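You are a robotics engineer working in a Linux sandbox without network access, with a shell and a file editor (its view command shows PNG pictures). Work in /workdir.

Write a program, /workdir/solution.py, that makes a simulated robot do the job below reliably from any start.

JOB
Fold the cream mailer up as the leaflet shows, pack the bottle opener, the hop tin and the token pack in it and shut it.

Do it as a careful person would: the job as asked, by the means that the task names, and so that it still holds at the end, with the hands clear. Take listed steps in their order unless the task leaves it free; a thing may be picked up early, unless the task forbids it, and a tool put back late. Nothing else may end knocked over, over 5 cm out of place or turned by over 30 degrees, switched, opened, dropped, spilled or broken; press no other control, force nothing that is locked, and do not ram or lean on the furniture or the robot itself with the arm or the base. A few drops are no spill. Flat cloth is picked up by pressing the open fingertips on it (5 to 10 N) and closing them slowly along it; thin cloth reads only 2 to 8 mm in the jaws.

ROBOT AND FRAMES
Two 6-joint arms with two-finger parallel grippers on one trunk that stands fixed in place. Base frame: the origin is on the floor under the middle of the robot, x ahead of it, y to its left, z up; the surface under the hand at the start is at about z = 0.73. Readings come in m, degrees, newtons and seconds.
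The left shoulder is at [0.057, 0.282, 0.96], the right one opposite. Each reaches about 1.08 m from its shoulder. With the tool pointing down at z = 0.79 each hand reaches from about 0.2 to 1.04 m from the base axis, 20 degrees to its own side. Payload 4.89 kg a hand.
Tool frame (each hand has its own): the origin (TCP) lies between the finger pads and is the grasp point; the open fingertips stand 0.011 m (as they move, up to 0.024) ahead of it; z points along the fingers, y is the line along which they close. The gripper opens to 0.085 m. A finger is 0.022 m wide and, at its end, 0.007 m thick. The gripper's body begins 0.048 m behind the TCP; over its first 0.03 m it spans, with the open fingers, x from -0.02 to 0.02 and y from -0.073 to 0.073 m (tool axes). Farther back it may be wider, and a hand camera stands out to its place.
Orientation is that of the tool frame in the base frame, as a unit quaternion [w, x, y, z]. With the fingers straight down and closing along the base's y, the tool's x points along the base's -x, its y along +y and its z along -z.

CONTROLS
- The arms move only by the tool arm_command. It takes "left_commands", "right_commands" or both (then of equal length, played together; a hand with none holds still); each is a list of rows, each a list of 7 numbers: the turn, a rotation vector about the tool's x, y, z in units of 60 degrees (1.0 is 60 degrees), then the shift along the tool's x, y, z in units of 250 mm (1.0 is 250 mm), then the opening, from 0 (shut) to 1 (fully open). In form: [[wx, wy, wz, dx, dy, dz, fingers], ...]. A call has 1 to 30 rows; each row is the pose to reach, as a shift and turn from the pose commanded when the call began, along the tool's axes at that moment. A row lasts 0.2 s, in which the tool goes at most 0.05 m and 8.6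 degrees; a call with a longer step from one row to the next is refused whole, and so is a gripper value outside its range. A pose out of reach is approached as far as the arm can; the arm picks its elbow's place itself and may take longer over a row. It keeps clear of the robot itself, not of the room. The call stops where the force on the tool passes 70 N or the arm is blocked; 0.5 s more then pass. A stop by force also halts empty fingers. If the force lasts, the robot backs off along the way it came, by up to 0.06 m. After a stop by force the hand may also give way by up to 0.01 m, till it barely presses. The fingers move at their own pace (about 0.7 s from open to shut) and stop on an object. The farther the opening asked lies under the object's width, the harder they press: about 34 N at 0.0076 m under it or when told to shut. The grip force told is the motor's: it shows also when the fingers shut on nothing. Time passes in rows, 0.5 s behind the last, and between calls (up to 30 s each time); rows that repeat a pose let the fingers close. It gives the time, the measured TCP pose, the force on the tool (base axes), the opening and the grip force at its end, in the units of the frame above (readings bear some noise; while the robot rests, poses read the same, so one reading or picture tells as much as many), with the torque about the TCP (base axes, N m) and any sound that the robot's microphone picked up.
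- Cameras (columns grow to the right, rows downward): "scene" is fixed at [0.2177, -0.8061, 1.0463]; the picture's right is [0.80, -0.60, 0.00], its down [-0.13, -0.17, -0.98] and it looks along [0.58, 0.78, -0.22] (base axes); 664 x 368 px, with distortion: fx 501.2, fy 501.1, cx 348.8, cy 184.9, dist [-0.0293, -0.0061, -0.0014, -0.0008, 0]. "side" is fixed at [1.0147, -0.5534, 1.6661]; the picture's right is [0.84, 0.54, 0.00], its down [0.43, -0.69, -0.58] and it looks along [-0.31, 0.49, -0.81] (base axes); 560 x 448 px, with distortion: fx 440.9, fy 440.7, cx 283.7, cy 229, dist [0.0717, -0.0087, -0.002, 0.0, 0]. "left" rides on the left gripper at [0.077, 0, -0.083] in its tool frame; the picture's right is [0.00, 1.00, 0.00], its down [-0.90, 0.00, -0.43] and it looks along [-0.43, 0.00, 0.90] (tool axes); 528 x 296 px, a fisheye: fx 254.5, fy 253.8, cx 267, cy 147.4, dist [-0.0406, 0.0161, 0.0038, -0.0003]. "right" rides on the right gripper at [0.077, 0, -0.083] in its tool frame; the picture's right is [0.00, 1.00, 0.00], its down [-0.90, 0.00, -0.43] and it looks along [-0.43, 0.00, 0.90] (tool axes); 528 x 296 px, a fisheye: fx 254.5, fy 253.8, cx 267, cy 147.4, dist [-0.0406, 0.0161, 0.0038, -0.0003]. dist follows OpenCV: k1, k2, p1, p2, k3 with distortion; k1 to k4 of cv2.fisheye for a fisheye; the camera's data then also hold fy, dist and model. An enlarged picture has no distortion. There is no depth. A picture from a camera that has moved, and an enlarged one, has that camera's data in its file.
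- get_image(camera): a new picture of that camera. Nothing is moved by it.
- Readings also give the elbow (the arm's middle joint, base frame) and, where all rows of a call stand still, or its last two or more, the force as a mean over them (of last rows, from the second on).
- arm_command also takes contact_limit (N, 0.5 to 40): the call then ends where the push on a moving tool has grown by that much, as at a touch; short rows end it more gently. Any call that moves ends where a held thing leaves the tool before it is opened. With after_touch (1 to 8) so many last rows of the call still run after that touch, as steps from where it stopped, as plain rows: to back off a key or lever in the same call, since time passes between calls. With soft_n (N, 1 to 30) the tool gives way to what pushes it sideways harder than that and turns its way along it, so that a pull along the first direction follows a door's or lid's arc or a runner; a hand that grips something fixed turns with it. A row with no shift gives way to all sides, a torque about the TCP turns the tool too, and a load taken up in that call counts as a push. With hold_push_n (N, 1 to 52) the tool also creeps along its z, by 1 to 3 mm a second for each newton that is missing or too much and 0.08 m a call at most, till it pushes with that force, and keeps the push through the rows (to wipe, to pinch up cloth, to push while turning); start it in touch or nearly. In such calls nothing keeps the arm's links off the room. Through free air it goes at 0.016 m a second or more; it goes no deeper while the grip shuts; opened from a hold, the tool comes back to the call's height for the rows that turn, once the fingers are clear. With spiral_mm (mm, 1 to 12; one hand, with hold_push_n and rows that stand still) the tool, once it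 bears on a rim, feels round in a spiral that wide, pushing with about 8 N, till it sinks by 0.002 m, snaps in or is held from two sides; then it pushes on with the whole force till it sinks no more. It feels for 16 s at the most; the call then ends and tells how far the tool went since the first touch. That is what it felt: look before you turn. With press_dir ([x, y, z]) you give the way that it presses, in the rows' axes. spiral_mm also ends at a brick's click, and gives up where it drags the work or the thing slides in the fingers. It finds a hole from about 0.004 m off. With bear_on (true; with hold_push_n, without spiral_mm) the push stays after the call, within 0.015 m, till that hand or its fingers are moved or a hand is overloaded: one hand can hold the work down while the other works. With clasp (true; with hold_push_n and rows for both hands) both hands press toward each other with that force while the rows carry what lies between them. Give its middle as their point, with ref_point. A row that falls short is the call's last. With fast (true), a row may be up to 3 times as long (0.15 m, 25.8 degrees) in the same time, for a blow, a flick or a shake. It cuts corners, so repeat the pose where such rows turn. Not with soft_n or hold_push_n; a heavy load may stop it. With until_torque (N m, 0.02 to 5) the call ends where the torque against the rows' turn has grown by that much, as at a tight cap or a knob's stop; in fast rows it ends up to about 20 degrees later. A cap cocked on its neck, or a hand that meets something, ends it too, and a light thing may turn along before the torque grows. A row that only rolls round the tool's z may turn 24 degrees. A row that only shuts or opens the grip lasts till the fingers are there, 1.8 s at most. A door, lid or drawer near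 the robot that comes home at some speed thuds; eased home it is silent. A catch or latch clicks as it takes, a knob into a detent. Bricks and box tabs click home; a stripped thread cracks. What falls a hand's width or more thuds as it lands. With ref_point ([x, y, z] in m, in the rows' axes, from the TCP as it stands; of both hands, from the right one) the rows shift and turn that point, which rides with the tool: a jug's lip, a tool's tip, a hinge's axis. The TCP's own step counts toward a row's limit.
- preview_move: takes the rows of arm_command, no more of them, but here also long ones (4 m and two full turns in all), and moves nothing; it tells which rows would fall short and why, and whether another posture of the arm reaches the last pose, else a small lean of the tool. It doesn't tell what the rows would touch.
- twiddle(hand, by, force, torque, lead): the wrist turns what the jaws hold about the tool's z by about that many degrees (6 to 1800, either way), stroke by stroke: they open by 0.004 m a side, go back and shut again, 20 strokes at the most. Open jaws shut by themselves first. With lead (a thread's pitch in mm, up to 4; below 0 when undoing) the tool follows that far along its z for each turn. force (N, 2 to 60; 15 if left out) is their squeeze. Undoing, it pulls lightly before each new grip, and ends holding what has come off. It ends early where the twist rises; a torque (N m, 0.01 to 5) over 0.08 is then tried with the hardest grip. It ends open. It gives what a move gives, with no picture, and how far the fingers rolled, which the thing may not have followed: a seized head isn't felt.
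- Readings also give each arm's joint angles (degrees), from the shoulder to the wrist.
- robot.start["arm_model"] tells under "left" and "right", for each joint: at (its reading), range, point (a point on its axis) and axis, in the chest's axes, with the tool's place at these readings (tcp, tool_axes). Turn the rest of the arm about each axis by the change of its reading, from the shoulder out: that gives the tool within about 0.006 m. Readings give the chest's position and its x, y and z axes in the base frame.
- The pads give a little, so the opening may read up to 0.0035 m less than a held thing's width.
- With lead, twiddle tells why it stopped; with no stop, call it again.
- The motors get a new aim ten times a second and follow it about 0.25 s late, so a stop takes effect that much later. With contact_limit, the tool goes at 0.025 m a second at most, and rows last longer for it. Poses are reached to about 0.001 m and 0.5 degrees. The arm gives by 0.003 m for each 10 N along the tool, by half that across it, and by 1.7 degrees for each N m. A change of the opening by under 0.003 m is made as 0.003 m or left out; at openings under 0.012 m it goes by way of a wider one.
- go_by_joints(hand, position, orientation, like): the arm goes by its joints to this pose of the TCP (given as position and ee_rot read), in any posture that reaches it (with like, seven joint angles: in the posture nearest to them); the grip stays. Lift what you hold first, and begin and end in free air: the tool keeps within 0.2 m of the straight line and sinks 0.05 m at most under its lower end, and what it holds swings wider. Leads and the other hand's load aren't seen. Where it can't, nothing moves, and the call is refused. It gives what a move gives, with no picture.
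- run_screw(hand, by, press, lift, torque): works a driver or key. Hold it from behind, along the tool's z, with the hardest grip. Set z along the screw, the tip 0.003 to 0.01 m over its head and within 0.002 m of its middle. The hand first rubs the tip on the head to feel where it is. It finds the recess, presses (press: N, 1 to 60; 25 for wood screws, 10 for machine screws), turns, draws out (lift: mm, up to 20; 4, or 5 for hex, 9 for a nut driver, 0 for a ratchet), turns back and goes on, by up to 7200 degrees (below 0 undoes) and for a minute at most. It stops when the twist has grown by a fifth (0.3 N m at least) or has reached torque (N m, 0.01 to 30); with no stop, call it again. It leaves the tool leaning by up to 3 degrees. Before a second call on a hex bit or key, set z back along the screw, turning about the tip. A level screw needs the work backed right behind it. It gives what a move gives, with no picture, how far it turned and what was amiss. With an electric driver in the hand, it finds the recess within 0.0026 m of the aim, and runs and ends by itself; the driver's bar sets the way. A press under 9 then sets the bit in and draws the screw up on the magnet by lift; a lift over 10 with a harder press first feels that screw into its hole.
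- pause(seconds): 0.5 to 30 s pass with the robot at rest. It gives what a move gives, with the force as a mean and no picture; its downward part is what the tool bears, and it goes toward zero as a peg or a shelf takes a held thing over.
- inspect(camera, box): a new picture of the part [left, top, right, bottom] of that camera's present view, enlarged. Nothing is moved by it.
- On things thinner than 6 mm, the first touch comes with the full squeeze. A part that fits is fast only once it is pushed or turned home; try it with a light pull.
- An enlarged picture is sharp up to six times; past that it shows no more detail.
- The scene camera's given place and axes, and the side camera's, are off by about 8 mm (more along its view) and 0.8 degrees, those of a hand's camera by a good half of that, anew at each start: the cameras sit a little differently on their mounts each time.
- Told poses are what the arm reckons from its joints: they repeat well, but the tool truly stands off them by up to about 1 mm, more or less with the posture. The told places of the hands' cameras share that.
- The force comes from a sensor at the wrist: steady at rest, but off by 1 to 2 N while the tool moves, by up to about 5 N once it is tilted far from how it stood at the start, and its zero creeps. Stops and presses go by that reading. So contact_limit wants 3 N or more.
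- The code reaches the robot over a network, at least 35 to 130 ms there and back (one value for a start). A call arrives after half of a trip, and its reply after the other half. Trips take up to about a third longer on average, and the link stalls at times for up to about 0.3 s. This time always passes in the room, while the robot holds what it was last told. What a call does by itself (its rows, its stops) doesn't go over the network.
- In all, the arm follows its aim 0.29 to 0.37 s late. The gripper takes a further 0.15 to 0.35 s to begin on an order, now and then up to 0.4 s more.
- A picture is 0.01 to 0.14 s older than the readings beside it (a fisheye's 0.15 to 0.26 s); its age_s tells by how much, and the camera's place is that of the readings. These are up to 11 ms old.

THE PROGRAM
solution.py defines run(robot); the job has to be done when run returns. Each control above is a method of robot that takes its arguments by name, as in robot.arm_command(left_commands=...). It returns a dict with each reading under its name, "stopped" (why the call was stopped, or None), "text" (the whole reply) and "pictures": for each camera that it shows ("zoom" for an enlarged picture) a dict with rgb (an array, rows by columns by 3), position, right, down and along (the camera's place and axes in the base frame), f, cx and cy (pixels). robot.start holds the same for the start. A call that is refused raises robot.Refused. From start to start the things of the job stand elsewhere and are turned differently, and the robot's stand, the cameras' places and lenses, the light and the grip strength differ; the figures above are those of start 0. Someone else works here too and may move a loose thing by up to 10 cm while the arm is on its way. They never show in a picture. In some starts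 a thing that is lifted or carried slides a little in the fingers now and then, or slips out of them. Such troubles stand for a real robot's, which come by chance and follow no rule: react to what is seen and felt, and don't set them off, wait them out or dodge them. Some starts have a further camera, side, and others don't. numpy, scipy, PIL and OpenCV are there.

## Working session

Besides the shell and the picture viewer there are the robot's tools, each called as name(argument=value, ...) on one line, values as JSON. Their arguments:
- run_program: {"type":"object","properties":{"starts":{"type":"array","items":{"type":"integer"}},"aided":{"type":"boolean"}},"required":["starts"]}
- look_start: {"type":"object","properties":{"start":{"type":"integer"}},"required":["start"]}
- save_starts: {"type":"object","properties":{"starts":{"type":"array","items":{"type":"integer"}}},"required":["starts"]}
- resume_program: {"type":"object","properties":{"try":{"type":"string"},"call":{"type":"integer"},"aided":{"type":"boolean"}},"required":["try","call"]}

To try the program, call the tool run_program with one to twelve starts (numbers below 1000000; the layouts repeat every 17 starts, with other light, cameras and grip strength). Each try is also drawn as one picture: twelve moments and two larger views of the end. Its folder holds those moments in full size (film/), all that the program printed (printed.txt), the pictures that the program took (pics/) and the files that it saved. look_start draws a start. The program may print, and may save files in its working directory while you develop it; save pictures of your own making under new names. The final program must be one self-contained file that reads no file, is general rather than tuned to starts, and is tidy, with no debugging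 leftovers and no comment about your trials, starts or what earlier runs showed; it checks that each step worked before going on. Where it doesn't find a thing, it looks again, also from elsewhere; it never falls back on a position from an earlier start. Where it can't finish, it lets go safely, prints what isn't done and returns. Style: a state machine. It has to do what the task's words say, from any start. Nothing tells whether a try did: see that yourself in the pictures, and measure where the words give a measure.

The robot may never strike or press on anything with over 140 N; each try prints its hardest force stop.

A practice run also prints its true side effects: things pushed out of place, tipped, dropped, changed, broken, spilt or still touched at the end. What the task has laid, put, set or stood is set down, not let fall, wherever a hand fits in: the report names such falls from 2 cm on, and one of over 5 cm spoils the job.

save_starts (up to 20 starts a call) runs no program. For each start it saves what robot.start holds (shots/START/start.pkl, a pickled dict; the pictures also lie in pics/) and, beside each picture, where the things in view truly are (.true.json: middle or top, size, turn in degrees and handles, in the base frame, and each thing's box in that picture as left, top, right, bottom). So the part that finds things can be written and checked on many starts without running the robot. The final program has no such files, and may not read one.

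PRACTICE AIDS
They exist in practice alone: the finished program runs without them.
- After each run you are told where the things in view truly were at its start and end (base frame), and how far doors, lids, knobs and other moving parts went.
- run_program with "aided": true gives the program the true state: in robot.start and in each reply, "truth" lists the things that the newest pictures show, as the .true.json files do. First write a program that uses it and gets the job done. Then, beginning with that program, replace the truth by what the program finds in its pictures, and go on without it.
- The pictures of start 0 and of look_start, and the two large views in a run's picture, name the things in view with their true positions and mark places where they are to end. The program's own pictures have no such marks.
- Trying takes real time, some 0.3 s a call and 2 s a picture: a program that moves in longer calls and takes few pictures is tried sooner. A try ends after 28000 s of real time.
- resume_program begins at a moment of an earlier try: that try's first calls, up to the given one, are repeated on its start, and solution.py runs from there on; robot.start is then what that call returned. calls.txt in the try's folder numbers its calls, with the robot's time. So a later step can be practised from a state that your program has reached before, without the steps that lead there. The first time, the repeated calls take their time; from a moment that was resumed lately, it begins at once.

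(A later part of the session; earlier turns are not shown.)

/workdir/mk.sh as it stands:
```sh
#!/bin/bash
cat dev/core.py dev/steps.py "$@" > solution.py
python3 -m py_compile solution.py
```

```bash
cd /workdir; echo ------; cat dev/core.py
```

```text
------
import numpy as np, cv2
from scipy.spatial.transform import Rotation as Rot
EX,EY,EZ=np.eye(3); DOWN=np.diag([-1.,1,-1]); TABLE=730.
HAND={1:'left',-1:'right'}
def unit(a): a=np.array(a,float); return a/np.linalg.norm(a)
def rv(axis,deg): return Rot.from_rotvec(np.array(axis,float)*np.radians(deg)).as_matrix()
def rz(d): return rv(EZ,d)
def ori(tx=0,ty=0,roll=0): return rv(EX,ty)@rv(EY,-tx)@DOWN@rz(roll)
def tipz(w): return np.sqrt(57.5**2-(w/2-5.7)**2)-34.5
def tool(P,R,w=0,loc=(0,0,0)): return (np.array(P,float)-R@(np.array(loc,float)+[0,0,tipz(w)]),R,w)
def touch(P,n,R,w=0,gap=0):
    n=unit(n); d=11*abs(R[:,0]@n)+(w/2+7.5)*abs(R[:,1]@n)
    return tool(np.array(P,float)+(d+gap)*n,R,w)
def shift(pose,d,w=None): return (pose[0]+np.array(d,float),pose[1],pose[2] if w is None else w)
def proj(p,P):
    d=np.asarray(P,float)/1000-p['position']; x=d@p['right'];y=d@p['down'];z=d@p['along']
    if p.get('model')=='fisheye':
        r=np.hypot(x,y)+1e-12;t=np.arctan2(r,z);k=p['dist'];td=t*(1+k[0]*t**2+k[1]*t**4+k[2]*t**6+k[3]*t**8)
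        return np.stack([p['f']*td*x/r+p['cx'],p['fy']*td*y/r+p['cy']],-1)
    x=x/z;y=y/z
    if 'dist' in p:
        k=p['dist'];r2=x*x+y*y;s=1+k[0]*r2+k[1]*r2**2+k[4]*r2**3
        x,y=x*s+2*k[2]*x*y+k[3]*(r2+2*x*x),y*s+k[2]*(r2+2*y*y)+2*k[3]*x*y
    return np.stack([p['f']*x+p['cx'],p.get('fy',p['f'])*y+p['cy']],-1)
PANELS={'F':('base',(-61.6,0),EY),'B':('base',(61.6,0),-EY),'lid':('B',(124.5,0),-EY),'flap':('lid',(244,0),-EY)}
for s,k in((1,'L'),(-1,'R')):
    for n,par,y in(('eF','F',100),('eB','B',100),('o','base',103.2),('t','o'+k,166.3),('i','t'+k,173.2),('w','lid',92)): PANELS[n+k]=(par,(0,y*s),EX*s)
SIDE={1:'L',-1:'R'}
def panel(A,n):
    if n=='base': return np.eye(3),np.zeros(3)
    par,piv,ax=PANELS[n]; R0,t0=panel(A,par); R=rv(ax,A.get(n,0)); piv=np.array([*piv,1.5])
    return R0@R,t0+R0@(piv-R@piv)
def at(A,n,x,y,z=1.5): R,t=panel(A,n); return R@np.array([x,y,z],float)+t
def push(A,n,x,y,R,w=0,gap=0): return touch(at(A,n,x,y,0),-panel(A,n)[0][:,2],R,w,gap)
class Box:
    def __init__(s,x,y,yaw): s.x,s.y,s.yaw=x,y,yaw; s.o=np.array([x,y,TABLE]); s.M=rz(yaw)
    def pt(s,P): return np.asarray(P,float)@s.M.T+s.o
    def __call__(s,pose): return (s.pt(pose[0]),s.M@pose[1],pose[2])
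    def __repr__(s): return 'Box(%.1f,%.1f,%.1f)'%(s.x,s.y,s.yaw)
class Halt(Exception): pass
class Rig:
    def __init__(s,robot):
        s.r=robot; s.cmd={}; s.loose=set(); s.T={}; s.n=0; s.cams={}; s.take(robot.start)
        for h in HAND: s.cmd[h]=(s.pos(h),s.rot(h),0 if s.gap(h)<6 else min(85,s.gap(h))); s.loose.add(h)
    def take(s,r):
        if 'left_position' in r: s.last=r
        for t in r.get('truth',[]): s.T[t['name'].replace('cream mailer ','')]=dict(t,n=s.n)
        for c,p in r.get('pictures',{}).items(): s.cams[c]=p
        return r
    def pos(s,h): return np.array(s.last[HAND[h]+'_position'],float)*1000
    def rot(s,h): q=s.last[HAND[h]+'_ee_rot']; return Rot.from_quat([*q[1:],q[0]]).as_matrix()
    def force(s,h): return np.array(s.last[HAND[h]+'_contact_force'],float)
    def gap(s,h): return s.last[HAND[h]+'_opening']*1000
    def go(s,paths,step=48,turn=8.3,**kw):
        n=max(len(v) for v in paths.values()); cur={h:s.cmd[h] for h in paths}; rows={h:[] for h in paths}
        for i in range(n):
            to={h:v[min(i,len(v)-1)] for h,v in paths.items()}
            w={h:Rot.from_matrix(cur[h][1].T@to[h][1]).as_rotvec() for h in paths}
            m=int(np.ceil(max(1,*(np.linalg.norm(to[h][0]-cur[h][0])/step for h in paths),*(np.degrees(np.linalg.norm(w[h]))/turn for h in paths))-1e-6))
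            for h in paths: rows[h]+=[(cur[h][0]+(to[h][0]-cur[h][0])*k/m,cur[h][1]@Rot.from_rotvec(w[h]*k/m).as_matrix(),to[h][2]) for k in range(1,m+1)]
            cur=to
        for i in range(0,len(rows[h]),30):
            a=dict(kw)
            for h,v in rows.items():
                p0,R0,_=s.cmd[h]
                a[HAND[h]+'_commands']=[[*map(float,np.degrees(Rot.from_matrix(R0.T@R).as_rotvec())/60),*map(float,R0.T@(p-p0)/250),float(w/85)] for p,R,w in v[i:i+30]]
            s.n+=1; r=s.take(s.r.arm_command(**a)); short='out of reach' in r['text']
            for h,v in rows.items():
                s.cmd[h]=v[i:i+30][-1]
                lost=r['stopped'] or short or 'hold_push_n' in kw or 'soft_n' in kw
                if lost or h in s.loose: s.cmd[h]=(s.pos(h),s.rot(h),s.cmd[h][2]); s.loose.discard(h)
                if lost: s.loose.add(h)
            for k in r:
                if 'reach' in k or 'clear' in k or 'sound' in k or 'heard' in k or 'microphone' in k: log('  !!',k,r[k])
            if r['stopped']:
                if 'contact_limit' not in kw: raise Halt(r['stopped'])
                break
        return r
    def wait(s,t): s.n+=1; return s.take(s.r.pause(seconds=t))
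    def bear(s,h,n=18):
        return s.go({h:[s.cmd[h]]*2},hold_push_n=n,bear_on=True,press_dir=list(map(float,s.cmd[h][1].T@-EZ)))
    def zoom(s,cam,P,half,name=None):
        if cam not in s.cams: s.n+=1; s.take(s.r.get_image(camera=cam))
        p=s.cams[cam]; u=proj(p,P); H,W=p['rgb'].shape[:2]
        w=half*p['f']/np.linalg.norm(np.array(P)-p['position']*1000); hh=w*H/W
        box=[int(max(0,u[0]-w)),int(max(0,u[1]-hh)),int(min(W,u[0]+w)),int(min(H,u[1]+hh))]
        s.n+=1; r=s.take(s.r.inspect(camera=cam,box=box))
        if name: cv2.imwrite('z_%03d_%s.png'%(s.n,name),r['pictures']['zoom']['rgb'][...,::-1])
        return r['pictures']['zoom']
# ---- dev only
import builtins
np.set_printoptions(precision=1,suppress=True,linewidth=200)
_LOG=open('log.txt','w') if not __import__('os').path.exists('mk.sh') else __import__('sys').stdout
def log(*a): builtins.print(*a,file=_LOG,flush=True)
TN={'front wall':'F','back wall':'B','lid':'lid','tuck flap':'flap'}
for s,k in(('left','L'),('right','R')): TN.update({s+' front ear':'eF'+k,s+' back ear':'eB'+k,s+' outer wall':'o'+k,s+' wall top':'t'+k,s+' inner wall':'i'+k,s+' lid wing':'w'+k})
def angles(g): return {v:g.T[k]['now'] for k,v in TN.items() if k in g.T}
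def true_box(g):
    t=g.T['cream mailer']; c=np.array(t['centre'])*1000; yaw=t['yaw']+90
    P=[];Q=[]
    for k,v in TN.items():
        if k in g.T and g.T[k]['n']==t['n']:
            A=angles(g); par,piv,ax=PANELS[v]; pv={'eF':-93,'eB':93,'w':182}.get(v[:-1],0) if piv[0]==0 else piv[0]
            if v[0] in 'oti' or v in('F','B'): P.append(at(A,par,pv,piv[1])[:2]); Q.append(np.array(g.T[k]['pivot'][:2])*1000)
    if len(P)>=3 and t['tilt']<2:
        P=np.array([[0,0]]+P);Q=np.array([c[:2]]+Q); a=P-P.mean(0); b=Q-Q.mean(0)
        y=np.degrees(np.arctan2((a[:,0]*b[:,1]-a[:,1]*b[:,0]).sum(),(a*b).sum())); yaw=yaw+np.clip((y-yaw+180)%360-180,-.5,.5)
        c=Q.mean(0)-rz(yaw)[:2,:2]@P.mean(0)
    return Box(c[0],c[1],(yaw+180)%360-180)
def rep(g,tag,keys=None):
    t=g.T.get('cream mailer',{}); old=getattr(g,'old',{}); A=angles(g)
    ch=' '.join('%s=%.0f'%(k,v) for k,v in A.items() if abs(v-old.get(k,0))>=1.5 or (keys and k in keys.split()))
    g.old={k:(v if abs(v-old.get(k,0))>=1.5 else old.get(k,0)) for k,v in A.items()}
    log('%d t%.0f %s | %s | c%s y%s t%s | L%s R%s o%.1f/%.1f'%(g.n,g.last['clock'],tag,ch,(np.array(t.get('centre',[0]))*1000).astype(int),t.get('yaw',0)+90,t.get('tilt'),np.round(g.force(1)).astype(int),np.round(g.force(-1)).astype(int),g.gap(1),g.gap(-1)))
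def main(robot,f):
    g=Rig(robot)
    try: f(g)
    except Halt as e: log('HALT',e); rep(g,'halt'); g.zoom('scene',true_box(g).pt((0,0,60)),220,'halt')
    log(angles(g))
```

```bash
cd /workdir; cat dev/steps.py; echo ------; cat dev/e17.py; echo -----; cat mk.sh; ls; ls dev; nproc; free -g
```

```text
def snap(g,b,name,cam='scene',z=50,half=240): g.zoom(cam,b.pt((20,0,z)),half,name)
def cage(g,a,b):
    def pose(B,s,gap,z): return B(tool((-s*(74.5+gap),s*(164.5+gap),z),DOWN))
    g.go({s:[pose(a,s,4,60),pose(a,s,4,6)] for s in HAND})
    g.go({s:[pose(a,s,4,0),pose(a,s,0.5,0)] for s in HAND},step=8); rep(g,'caged')
    n=int(max(np.hypot(b.x-a.x,b.y-a.y)/25,abs(b.yaw-a.yaw)/6))+1
    mid=[Box(a.x+(b.x-a.x)*k/n,a.y+(b.y-a.y)*k/n,a.yaw+(b.yaw-a.yaw)*k/n) for k in range(1,n+1)]
    g.go({s:[pose(m,s,0.5,0) for m in mid]+[pose(b,s,0.5,0)] for s in HAND}); rep(g,'moved')
    g.go({s:[pose(b,s,3,1),pose(b,s,3,60)] for s in HAND}); rep(g,'up')
def hold(x,y,R,z=0): return touch((x,y,3+z),EZ,R)
def ramp(P,R,s=20):
    """the narrow side of the shut fingers (tool -x) carries point P, s mm above the tip"""
    return tool(P,R,0,(-11,0,-s))
def front_wall(g,b):
    RH=ori(0,-28); RP=ori(20,10); Y=-30
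    edge=lambda th: at({'F':th},'F',-124.5,Y,0)
    g.go({1:[b(hold(8,10,RH,60)),b(hold(8,10,RH,3))],-1:[b(shift(ramp(edge(0),RP),(-25,0,90))),b(shift(ramp(edge(0),RP),(-10,0,0)))]})
    g.bear(1,20); rep(g,'hold')
    g.go({-1:[b(shift(ramp(edge(0),RP),(0,0,-12)))]+[b(ramp(edge(t),RP)) for t in(0,10,20,30)]},step=10); rep(g,'F30','F')
    g.go({-1:[b(ramp(edge(t),RP)) for t in(40,50,60,70)]}); rep(g,'F70','F')
    g.go({-1:[b(push({'F':t},'F',-108,Y,ori(20+(t-80)/10,10+(t-80)/5))) for t in(80,90,100,110,120,127,132,132)]}); rep(g,'F132','F')
    g.wait(10); rep(g,'dwell','F')
    g.go({-1:[b(push({'F':t},'F',-108,Y,ori(22,20))) for t in(110,90,70)]+[b(shift(push({'F':70},'F',-108,Y,ori(22,20)),(-10,-40,60)))]}); rep(g,'rel','F')
    g.go({1:[b(hold(8,10,RH,100))]}); rep(g,'free','F')
def pinch(s,th,w,y=0,r=30,z=0,lean=0):
    """grip on the front wall standing at th degrees, tip r mm from its crease"""
    R=rv(EY,th-90)@ori(0,-s*lean,s*90)
    return tool(at({'F':th},'F',-61.6-r,y)+[0,0,z],R,3)[:2]+(w,)
def turned(pose,R,c,d=0): return (R@(pose[0]-c)+c+d,R@pose[1],pose[2])
def back_wall(g,b):
    RP=ori(0,58,90); X=268; c=np.array([-61.6,25,1.5])
    onto=lambda P,s=16: tool(P,RP,0,(11,-7.5,-s))
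    under=lambda th: onto(at({'B':th-5,'lid':7},'flap',X-4,-88,0))
    Rr=rv(EX,-8); up=np.array([0,0,90.]); E=Rr@rv(EY,13)@(np.array([X,-88,0])-c)+c+up
    low=touch((E[0],E[1]+6,2),EZ,RP); P=lambda th,w=0: pinch(1,th,w,25)
    g.go({1:[b(shift(P(72,30),(-20,0,70))),b(P(72,30))],-1:[b(shift(low,(0,-70,120))),b(shift(low,(0,-70,5)))]})
    g.go({1:[b(P(72))]}); rep(g,'pinch','F')
    g.go({1:[b(turned(P(64),Rr,c,up))]},step=30); rep(g,'lifted flap%s exp%s'%(g.T['tuck flap']['centre'],b.pt(E)))
    g.go({-1:[b(low)]},step=20); rep(g,'under')
    g.go({1:[b(shift(P(72),(0,0,1)))],-1:[b(under(9))]},step=25); rep(g,'down','F B')
    RH=ori(5,-28)
    g.go({1:[b(P(72,30))]})
    g.go({1:[b(shift(P(72,30),(-20,0,60))),b(hold(5,0,RH,75)),b(hold(5,0,RH,6))]}); rep(g,'open','F B')
    g.bear(1,20); rep(g,'hold','B')
    g.go({-1:[b(under(t)) for t in range(15,91,5)]}); rep(g,'B90','B lid flap')
    g.go({-1:[b(under(t)) for t in range(80,39,-10)]}); rep(g,'rel','B lid')
    H=lambda z: hold(-15,170,ori(0,-30),z)
    g.go({1:[b(hold(5,0,RH,20)),b(H(20)),b(H(3))]}); g.bear(1,22); rep(g,'hold2')
    RV=ori(-10,15,90); RM=rz(25)@ori(0,45,90)
    g.go({-1:[b(under(t)) for t in range(50,101,10)]+[b(push({'B':t},'flap',X,-70,rz(15)@RP)) for t in(112,120,126)]}); rep(g,'B126','B lid')
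    g.go({-1:[b(push({'B':126},'lid',190,-40,RM)),b(push({'B':126},'B',110,-10,RV))]},step=30); rep(g,'slid','B lid')
    crease(g,b,'B',RV)
    g.go({-1:[b(push({'B':t},'B',110,-10,RV)) for t in(135,115)]+[b(tool((150,-10,60),RV))]},step=30); rep(g,'rel','B lid eBL eBR')
    RF=ori(15,20,90); RS=ori(25,20,90)
    g.go({-1:[b(tool((150,-215,90),RV)),b(tool((-60,-215,90),RS)),b(tool((-115,-25,90),RS))]}); rep(g,'round','B lid')
    g.go({-1:[b(push({'F':t},'F',-110,-25,RS)) for t in(55,80,100,115)]+[b(push({'F':126},'F',-110,-25,RF))]}); rep(g,'F126','F')
    crease(g,b,'F',RF)
    g.go({-1:[b(push({'F':t},'F',-110,-25,RS)) for t in(135,115,95,75)]+[b(tool((-105,-60,120),RS))]}); rep(g,'rel','F eFL eFR')
    g.go({1:[b(H(100))]}); rep(g,'free')
def crease(g,b,n,R):
    x,y=(110,-10) if n=='B' else (-110,-25); keys='%s e%sL e%sR'%(n,n,n)
    for t in(140,150,158):
        g.go({-1:[b(push({n:t},n,x,y,R))]*2},step=6); rep(g,n+str(t),keys)
    g.wait(14); rep(g,'dwell',keys); snap(g,b,'crease'+n)
def ear_path(s,f):
    """s side, f -1 front / +1 back"""
    wall='B' if f>0 else 'F'; n='e'+wall+SIDE[s]
    P=lambda th,gap=0: push({wall:89,n:th},n,f*97,s*140,ori(f*(th/6-18),-50*s),gap=gap)
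    return n,P
def ears(g,b,s):
    RH=ori(0,28*s); H=lambda z: hold(0,-10*s,RH,z)
    n,P=ear_path(s,-1)
    g.go({-s:[b(H(100)),b(H(3))],s:[b(shift(P(-35,6),(0,50*s,70))),b(P(-35,6))]}); g.bear(-s,16); rep(g,'hold')
    for f in(-1,1):
        n,P=ear_path(s,f)
        if f>0: g.go({s:[b(shift(P(-35,6),(0,45*s,0))),b(P(-35,6))]})
        g.go({s:[b(P(t)) for t in(-20,0,20,40,60,80,100,120,135,150,150)]}); rep(g,n+' 150',n+' F B')
        g.wait(3); rep(g,'dwell',n)
        g.go({s:[b(P(t)) for t in(130,110,90,70)]+[b(shift(P(70),(0,75*s,0)))]}); rep(g,'rel',n+' F B')
    g.go({-s:[b(H(100))],s:[b(shift(P(70),(-30,85*s,70)))]})
def pic(g,cam,name):
    g.n+=1; r=g.take(g.r.get_image(camera=cam)); cv2.imwrite('z_%03d_%s.png'%(g.n,name),r['pictures'][cam]['rgb'][...,::-1])
def side_paths(s):
    k=SIDE[s]; X=-10; R=ori(0,-45*s)
    under=lambda th,up=24: tool(at({'o'+k:th},'i'+k,X,234*s,0),R,0,(0,-14.5*s,-up))
    def roll(phi,lean,w=None):
        A={'o'+k:90,'t'+k:min(90,phi*0.6),'i'+k:phi-min(90,phi*0.6)}; P=at(A,'i'+k,X,213*s,0); Rr=ori(0,-lean*s)
        if w is None: w=(105.5-abs(P[1]))/np.cos(np.radians(lean))
        return tool(P,Rr,w,(0,-s*w/2,0))
    return k,X,R,under,roll
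def side_wall(g,b,s,th=90):
    k,X,R,under,roll=side_paths(s); keys='F B o%s t%s i%s eF%s eB%s'%((k,)*5); y=-45*s
    low=touch((X,231*s,2),EZ,R)
    g.go({-s:[b(pinch(-s,88,30,y,z=70)),b(pinch(-s,88,30,y))],s:[b(shift(low,(0,50*s,110))),b(shift(low,(0,25*s,0)))]})
    g.go({-s:[b(pinch(-s,88,0,y))]}); rep(g,'pinch','F')
    g.go({-s:[b(pinch(-s,75,0,y,z=45))]},step=25); rep(g,'lifted')
    g.go({s:[b(low)]},step=15); rep(g,'under')
    g.go({-s:[b(pinch(-s,th,0,y,z=0))],s:[b(under(17))]},step=20); rep(g,'down',keys)
    g.go({s:[b(under(t)) for t in(25,35,45)]}); rep(g,'o45',keys)
    g.go({s:[b(push({'o'+k:t},'i'+k,X,213*s,R)) for t in(55,65,75,85,90)]}); rep(g,'o90',keys); pic(g,HAND[s],'o90')
    g.go({s:[b(push({'o'+k:90,'t'+k:t},'i'+k,X,213*s,R)) for t in(15,30)]}); rep(g,'phi30',keys)
    g.go({s:[b(roll(30,45,50))]*3}); rep(g,'opened',keys)
    for phi,lean in((60,38),(90,25),(115,12),(135,0),(150,0),(165,0),(180,0)):
        g.go({s:[b(roll(phi,lean))]*2}); rep(g,'phi%d'%phi,keys)
        if phi in(90,135,180): pic(g,HAND[s],'phi%d'%phi)
    p=roll(180,0); g.go({s:[b(shift(p,(0,0,0),0))]}); rep(g,'squeeze',keys)
    g.go({s:[b(shift(p,(0,0,0),30))]}); rep(g,'open',keys)
    g.go({s:[b(shift(p,(0,0,80),30))]}); rep(g,'up',keys); pic(g,HAND[s],'up')
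------
def job(g):
    b=true_box(g); log(b)
    g.go({1:[b(tool((0,60,130),ori(0,-28)))],-1:[b(tool((-90,-150,130),ori(10,45)))]})
    g.zoom('scene',b.pt((0,0,60)),250)
    ears(g,b,-1); snap(g,b,'earsR'); b=true_box(g); log(b)
    ears(g,b,1); snap(g,b,'earsL'); b=true_box(g); log(b)
    side_wall(g,b,1)
def run(robot): main(robot,job)
-----
#!/bin/bash
cat dev/core.py dev/steps.py "$@" > solution.py
python3 -m py_compile solution.py
__pycache__
dev
geo.py
m.png
m2.png
m_scene.png
mk.sh
mont.py
pics
runs
shots
solution.py
start0
summ.py
t.py
top.py
core.py
e1.py
e10.py
e11.py
e12.py
e13.py
e14.py
e15.py
e16.py
e17.py
e2.py
e3.py
e4.py
e5.py
e6.py
e7.py
e8.py
e9.py
lib.py
sim.py
steps.py
util.py
2
               total        used        free      shared  buff/cache   available
Mem:               3           0           3           0           0           3
Swap:              0           0           0
```

resume_program(try="019_start1", call=43, aided=true)

```text
start 1: the program ran to its end; ended at 183 s after 41 calls; force stops 0; side effects: gift front is still touched; gift left side is still touched; gift left inner is still touched; picture: runs/020_start1/film.png
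truly, at the start (base frame, m): cream mailer middle [0.666, 0.11, 0.731], turned -88.0 degrees; bottle opener middle [0.716, 0.437, 0.739], turned 91.0 degrees; cream mailer inside top [0.67, 0.11, 0.733], turned -88.0 degrees; hop tin middle [0.805, 0.394, 0.739], turned -58.0 degrees; token pack middle [0.705, -0.196, 0.739], turned -145.0 degrees; cream mailer left inner wall middle [0.66, 0.314, 0.731], turned to 0.0 degrees (shut 90.0, open 0.0); cream mailer left wall top middle [0.661, 0.279, 0.731], turned to 0.0 degrees (shut 90.0, open 0.0); cream mailer right front ear middle [0.578, -0.02, 0.731], turned to -0.0 degrees (shut 90.0, open 0.0); cream mailer left outer wall middle [0.662, 0.245, 0.731], turned to 0.0 degrees (shut 90.0, open 0.0); cream mailer right wall top middle [0.671, -0.06, 0.731], turned to 0.0 degrees (shut 90.0, open 0.0); cream mailer left front ear middle [0.57, 0.234, 0.731], turned to -0.0 degrees (shut 90.0, open 0.0); cream mailer right inner wall middle [0.672, -0.095, 0.731], turned to 0.0 degrees (shut 90.0, open 0.0); cream mailer left back ear middle [0.754, 0.24, 0.731], turned to 0.0 degrees (shut 90.0, open 0.0); cream mailer right outer wall middle [0.67, -0.025, 0.731], turned to 0.0 degrees (shut 90.0, open 0.0); cream mailer front wall middle [0.573, 0.107, 0.731], turned to 0.0 degrees (shut 90.0, open 0.0); cream mailer left lid wing middle [0.848, 0.23, 0.731], turned to 0.0 degrees (shut 90.0, open 0.0)
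truly, at the end (base frame, m): cream mailer middle [0.607, 0.073, 0.732], turned -83.0 degrees; bottle opener middle [0.716, 0.437, 0.739], turned 91.0 degrees; cream mailer inside top [0.611, 0.074, 0.733], turned -83.0 degrees; hop tin middle [0.805, 0.394, 0.739], turned -58.0 degrees; token pack middle [0.705, -0.196, 0.739], turned -145.0 degrees; cream mailer left wall top middle [0.595, 0.172, 0.794], turned to 99.0 degrees (shut 90.0, open 0.0); cream mailer left inner wall middle [0.598, 0.145, 0.774], turned to 30.0 degrees (shut 90.0, open 0.0); cream mailer left outer wall middle [0.594, 0.176, 0.763], turned to 90.3 degrees (shut 90.0, open 0.0); cream mailer left front ear middle [0.561, 0.168, 0.762], turned to 89.8 degrees (shut 90.0, open 0.0); cream mailer front wall middle [0.546, 0.066, 0.763], turned to 90.2 degrees (shut 90.0, open 0.0); cream mailer right front ear middle [0.586, -0.031, 0.762], turned to 88.5 degrees (shut 90.0, open 0.0); cream mailer right outer wall middle [0.624, -0.061, 0.732], turned to 0.3 degrees (shut 90.0, open 0.0); cream mailer left back ear middle [0.682, 0.211, 0.732], turned to 0.2 degrees (shut 90.0, open 0.0); cream mailer back wall middle [0.7, 0.085, 0.732], turned to 0.0 degrees (shut 90.0, open 0.0); cream mailer right wall top middle [0.629, -0.095, 0.732], turned to 0.9 degrees (shut 90.0, open 0.0); cream mailer right inner wall middle [0.633, -0.129, 0.733], turned to 0.4 degrees (shut 90.0, open 0.0)
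truly, parts that move: cream mailer left inner wall turns from 90 (shut) to 0 (open) degrees: 0 at the start, 0 to 30 on the way, 30 at the end; cream mailer left wall top turns from 90 (shut) to 0 (open) degrees: 0 at the start, -0.2 to 99 on the way, 99 at the end; cream mailer right front ear turns from 90 (shut) to 0 (open) degrees: -0 at the start, -25.3 to 153.3 on the way, 88.5 at the end; cream mailer left outer wall turns from 90 (shut) to 0 (open) degrees: 0 at the start, -0.1 to 90.4 on the way, 90.3 at the end; cream mailer right wall top turns from 90 (shut) to 0 (open) degrees: 0 at the start, 0 to 1.1 on the way, 0.9 at the end; cream mailer left front ear turns from 90 (shut) to 0 (open) degrees: -0 at the start, -25.3 to 140 on the way, 89.8 at the end; cream mailer right inner wall turns from 90 (shut) to 0 (open) degrees: 0 at the start, 0 to 0.6 on the way, 0.4 at the end; cream mailer left back ear turns from 90 (shut) to 0 (open) degrees: 0 at the start, 0 to 0.3 on the way, 0.2 at the end
```

```bash
cd /workdir; cat runs/020*/log.txt; ls runs/020*
```

```text
Box(598.9,64.0,2.0)
5 t116 hold | F=88 eFL=-11 eFR=-11 | c[599  64 731] y2.0 t0 | L[-4  0 14] R[-1 -2  1] o0.0/0.0
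6 t119 eFR 150 | F=73 B=0 eFR=153 | c[607  74 731] y7.0 t0 | L[ 0  5 17] R[ 0 -1  2] o0.0/0.0
7 t123 dwell | eFR=153 | c[607  73 731] y7.0 t0 | L[ 0  5 17] R[ 0 -2  2] o0.0/0.0
8 t125 rel | F=72 B=0 eFR=89 | c[607  73 731] y7.0 t0 | L[ 0  6 17] R[-1  0  1] o0.0/0.0
10 t130 eBR 150 | F=72 B=0 eBR=1 | c[607  73 731] y7.0 t0 | L[ 0  5 17] R[-1 -1  0] o0.0/0.0
11 t134 dwell | eBR=1 | c[607  73 731] y7.0 t0 | L[ 0  5 17] R[-1 -2  0] o0.0/0.0
12 t137 rel | F=72 B=0 eBR=1 | c[607  73 731] y7.0 t0 | L[ 0  2 17] R[-1 -1  0] o0.0/0.0
Box(607.2,73.2,7.1)
16 t142 hold |  | c[607  73 731] y7.0 t0 | L[-3 -1  1] R[-4 -2 16] o0.0/0.0
17 t145 eFL 150 | F=76 B=0 eFL=140 | c[607  73 731] y7.0 t0 | L[-1  1  0] R[-4 -2 17] o0.0/0.0
18 t149 dwell | eFL=140 | c[607  73 731] y7.0 t0 | L[-1  0  0] R[-4 -1 16] o0.0/0.0
19 t150 rel | F=76 B=0 eFL=80 | c[607  73 731] y7.0 t0 | L[-2  0  0] R[-4 -2 16] o0.0/0.0
21 t157 eBL 150 | F=76 B=0 eBL=0 | c[608  73 731] y7.0 t0 | L[-2  0  0] R[-4 -1 16] o0.0/0.0
22 t160 dwell | eBL=0 | c[608  73 731] y7.0 t0 | L[-2 -1  0] R[-4 -1 16] o0.0/0.0
23 t162 rel | F=76 B=0 eBL=0 | c[608  73 731] y7.0 t0 | L[-1 -1  0] R[-4 -4 17] o0.0/0.0
Box(607.4,73.3,7.1)
27 t169 pinch | F=88 | c[607  73 732] y7.0 t0 | L[-1  0  0] R[0 0 0] o0.0/2.7
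28 t170 lifted | F=68 | c[607  73 769] y7.0 t7 | L[-2  0  0] R[ 0 -1 -1] o0.0/2.7
29 t171 under |  | c[607  74 769] y7.0 t7 | L[-2  0  0] R[ 0  0 -1] o0.0/2.7
30 t172 down | F=90 B=0 eFL=80 eBL=0 oL=10 tL=6 iL=5 | c[607  72 732] y7.0 t0 | L[-2  1  0] R[ 0 -1  0] o0.0/2.7
31 t173 o45 | F=89 B=0 eFL=84 eBL=0 oL=35 tL=10 iL=9 | c[608  73 732] y7.0 t0 | L[-2  1  0] R[ 0 -2  1] o0.0/2.7
32 t175 o90 | F=89 B=0 eFL=89 eBL=0 oL=84 tL=7 iL=6 | c[608  72 732] y7.0 t0 | L[-1  1  0] R[ 0 -1  0] o0.0/2.7
34 t176 phi30 | F=90 B=0 eFL=90 eBL=0 oL=90 tL=16 iL=13 | c[608  72 732] y7.0 t0 | L[-2  2  0] R[ 0 -2 -1] o0.0/3.2
35 t177 opened | F=90 B=0 eFL=90 eBL=0 oL=90 tL=18 iL=12 | c[608  73 732] y7.0 t0 | L[-1  1  0] R[ 0 -2 -1] o50.4/3.2
36 t178 phi60 | F=90 B=0 eFL=90 eBL=0 oL=90 tL=43 iL=14 | c[608  73 732] y7.0 t0 | L[-2  2  2] R[ 1 -2 -1] o50.4/3.2
37 t180 phi90 | F=90 B=0 eFL=90 eBL=0 oL=90 tL=72 iL=12 | c[608  73 732] y7.0 t0 | L[-1  0  2] R[ 0  1 -2] o53.6/3.2
39 t181 phi115 | F=90 B=0 eFL=90 eBL=0 oL=90 tL=98 iL=10 | c[607  73 732] y7.0 t0 | L[-1  0  2] R[ 1  0 -1] o46.7/3.2
HALT stopped in row 3 (left hand): the held thing left the tool; the commanded pose is now the measured one
40 t183 halt | iL=30 | c[607  73 732] y7.0 t0 | L[1 0 2] R[ 1  0 -2] o38.4/3.2
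{'F': 90.2, 'B': 0.0, 'eFL': 89.8, 'eBL': 0.2, 'oL': 90.3, 'tL': 99.0, 'iL': 30.0, 'wL': 0.2, 'eFR': 88.5, 'eBR': 1.0, 'oR': 0.3, 'tR': 0.9, 'iR': 0.4, 'wR': 1.2}
calls.txt
film
film.png
log.txt
pics
printed.txt
solution.py
z_014_earsR.png
z_025_earsL.png
z_033_o90.png
z_038_phi90.png
z_041_halt.png
```

```bash
cd /workdir; ls runs; cat runs/019*/calls.txt | cut -c1-200; cat runs/019*/log.txt; head -5 runs/020*/calls.txt | cut -c1-300
```

```text
002_start11
003_start1
004_start1
005_start1
006_start1
007_start1
008_start1
009_start1
010_start1
011_start1
012_start1
013_start1
014_start1
015_start1
016_start1
017_start1
018_start1
019_start1
020_start1
1 2.6 s arm_command
2 3.7 s arm_command
3 5.4 s arm_command
4 6.6 s arm_command
5 6.7 s inspect
6 9.2 s arm_command
7 10.2 s arm_command
8 12.9 s arm_command
9 14.4 s arm_command
10 16.6 s arm_command
11 27.2 s pause
12 28.9 s arm_command
13 30.1 s arm_command
14 34.0 s arm_command
15 35.5 s arm_command
16 36.8 s arm_command
17 38.2 s arm_command
18 39.7 s arm_command
19 41.1 s arm_command
20 45.0 s arm_command
21 46.1 s arm_command
22 50.0 s arm_command
23 51.6 s arm_command
24 53.5 s arm_command
25 54.6 s arm_command
26 57.4 s arm_command
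27 59.8 s arm_command
28 61.2 s arm_command
29 62.5 s arm_command
30 63.8 s arm_command
31 78.3 s pause
32 78.4 s get_image
33 78.5 s inspect
34 80.4 s arm_command
35 84.2 s arm_command
36 86.3 s arm_command
37 87.8 s arm_command
38 89.0 s arm_command
39 90.3 s arm_command
40 104.9 s pause
41 105.0 s inspect
42 107.1 s arm_command
43 108.3 s arm_command
44 108.4 s get_image
Box(588.7,60.1,-0.3)
2 t36 pinch | F=72 | c[590  60 732] y0.0 t0 | L[-1 -1  1] R[-1  0  1] o2.7/0.0
3 t37 lifted flap[0.852, 0.048, 0.748] exp[847.4 -38.7 762.4] | F=50 | c[588  59 811] y0.0 t16 | L[-1 -1  0] R[-1 -1  1] o2.7/0.0
4 t38 under |  | c[587  61 810] y0.0 t16 | L[-4  1  0] R[ 1 -3  1] o3.2/0.0
5 t40 down | F=74 B=2 lid=2 | c[590  61 736] y0.0 t3 | L[-1  0  0] R[-1 -1  0] o3.2/0.0
7 t45 open | F=72 B=2 | c[589  62 734] y0.0 t3 | L[-2  0  1] R[-1 -1  1] o0.0/0.0
8 t46 hold | B=5 lid=4 | c[590  62 731] y0.0 t0 | L[1 0 6] R[-1 -1  0] o0.0/0.0
9 t50 B90 | B=85 lid=10 flap=0 | c[590  62 731] y0.0 t0 | L[-2  0 19] R[ 0 -2  0] o0.0/0.0
10 t52 rel | B=38 lid=1 | c[590  62 731] y0.0 t0 | L[-2  0 19] R[-1 -1  1] o0.0/0.0
12 t55 hold2 |  | c[589  64 732] y0.0 t0 | L[-7 -1 20] R[-1 -1  1] o0.0/0.0
13 t57 B126 | B=38 lid=7 tL=3 | c[589  64 745] y0.0 t5 | L[-5 -2 21] R[ 0 -2  1] o0.0/0.0
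14 t60 slid | B=124 lid=1 tL=0 | c[589  64 732] y0.0 t0 | L[-5 -3 23] R[2 0 2] o0.0/0.0
15 t61 B140 | B=136 eBL=-2 eBR=-2 | c[589  64 732] y0.0 t0 | L[-5 -1 23] R[4 0 4] o0.0/0.0
16 t62 B150 | B=141 eBL=-7 eBR=-7 | c[587  63 731] y0.0 t0 | L[-5 -1 23] R[ 7  1 11] o0.0/0.0
17 t64 B158 | B=145 eBL=-16 eBR=-16 | c[587  63 731] y0.0 t0 | L[-5 -1 23] R[10  2 17] o0.0/0.0
18 t78 dwell | B=152 eBL=-46 eBR=-46 | c[587  63 731] y0.0 t0 | L[-5 -1 23] R[4 0 9] o0.0/0.0
21 t80 rel | B=91 lid=1 eBL=-22 eBR=-22 | c[587  63 732] y0.0 t0 | L[-5 -1 23] R[-1  0  0] o0.0/0.0
22 t84 round | B=91 lid=1 | c[587  63 732] y0.0 t0 | L[-5  1 21] R[ 0 -2  1] o0.0/0.0
23 t86 F126 | F=114 | c[596  65 732] y2.0 t0 | L[-3  1 22] R[-3 -1  0] o0.0/0.0
24 t88 F140 | F=130 eFL=0 eFR=0 | c[597  65 732] y2.0 t0 | L[-3  1 22] R[-3  0  2] o0.0/0.0
25 t89 F150 | F=138 eFL=-3 eFR=-3 | c[597  65 731] y2.0 t0 | L[-2  1 22] R[-4  0  8] o0.0/0.0
26 t90 F158 | F=142 eFL=-10 eFR=-10 | c[599  65 731] y3.0 t0 | L[-1  0 21] R[-7  1 16] o0.0/0.0
27 t105 dwell | F=146 eFL=-22 eFR=-22 | c[599  65 731] y3.0 t0 | L[-2  0 21] R[-2  2 11] o0.0/0.0
29 t107 rel | F=87 eFL=-9 eFR=-9 | c[599  65 732] y3.0 t0 | L[-1  1 20] R[ 0  0 -1] o0.0/0.0
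30 t108 free |  | c[599  65 731] y3.0 t0 | L[-1  0  0] R[ 0 -1  1] o0.0/0.0
Box(598.6,65.0,3.1)
{'F': 87.0, 'B': 90.3, 'lid': 1.0, 'flap': 0.3, 'eFL': -9.2, 'eBL': -22.3, 'oL': 0.0, 'tL': -0.0, 'iL': 0.6, 'wL': 0.1, 'eFR': -9.2, 'eBR': -22.3, 'oR': 0.1, 'tR': 0.0, 'iR': 0.0, 'wR': -0.0}
1 2.6 s arm_command
2 3.7 s arm_command
3 5.4 s arm_command
4 6.6 s arm_command
5 6.7 s inspect
```

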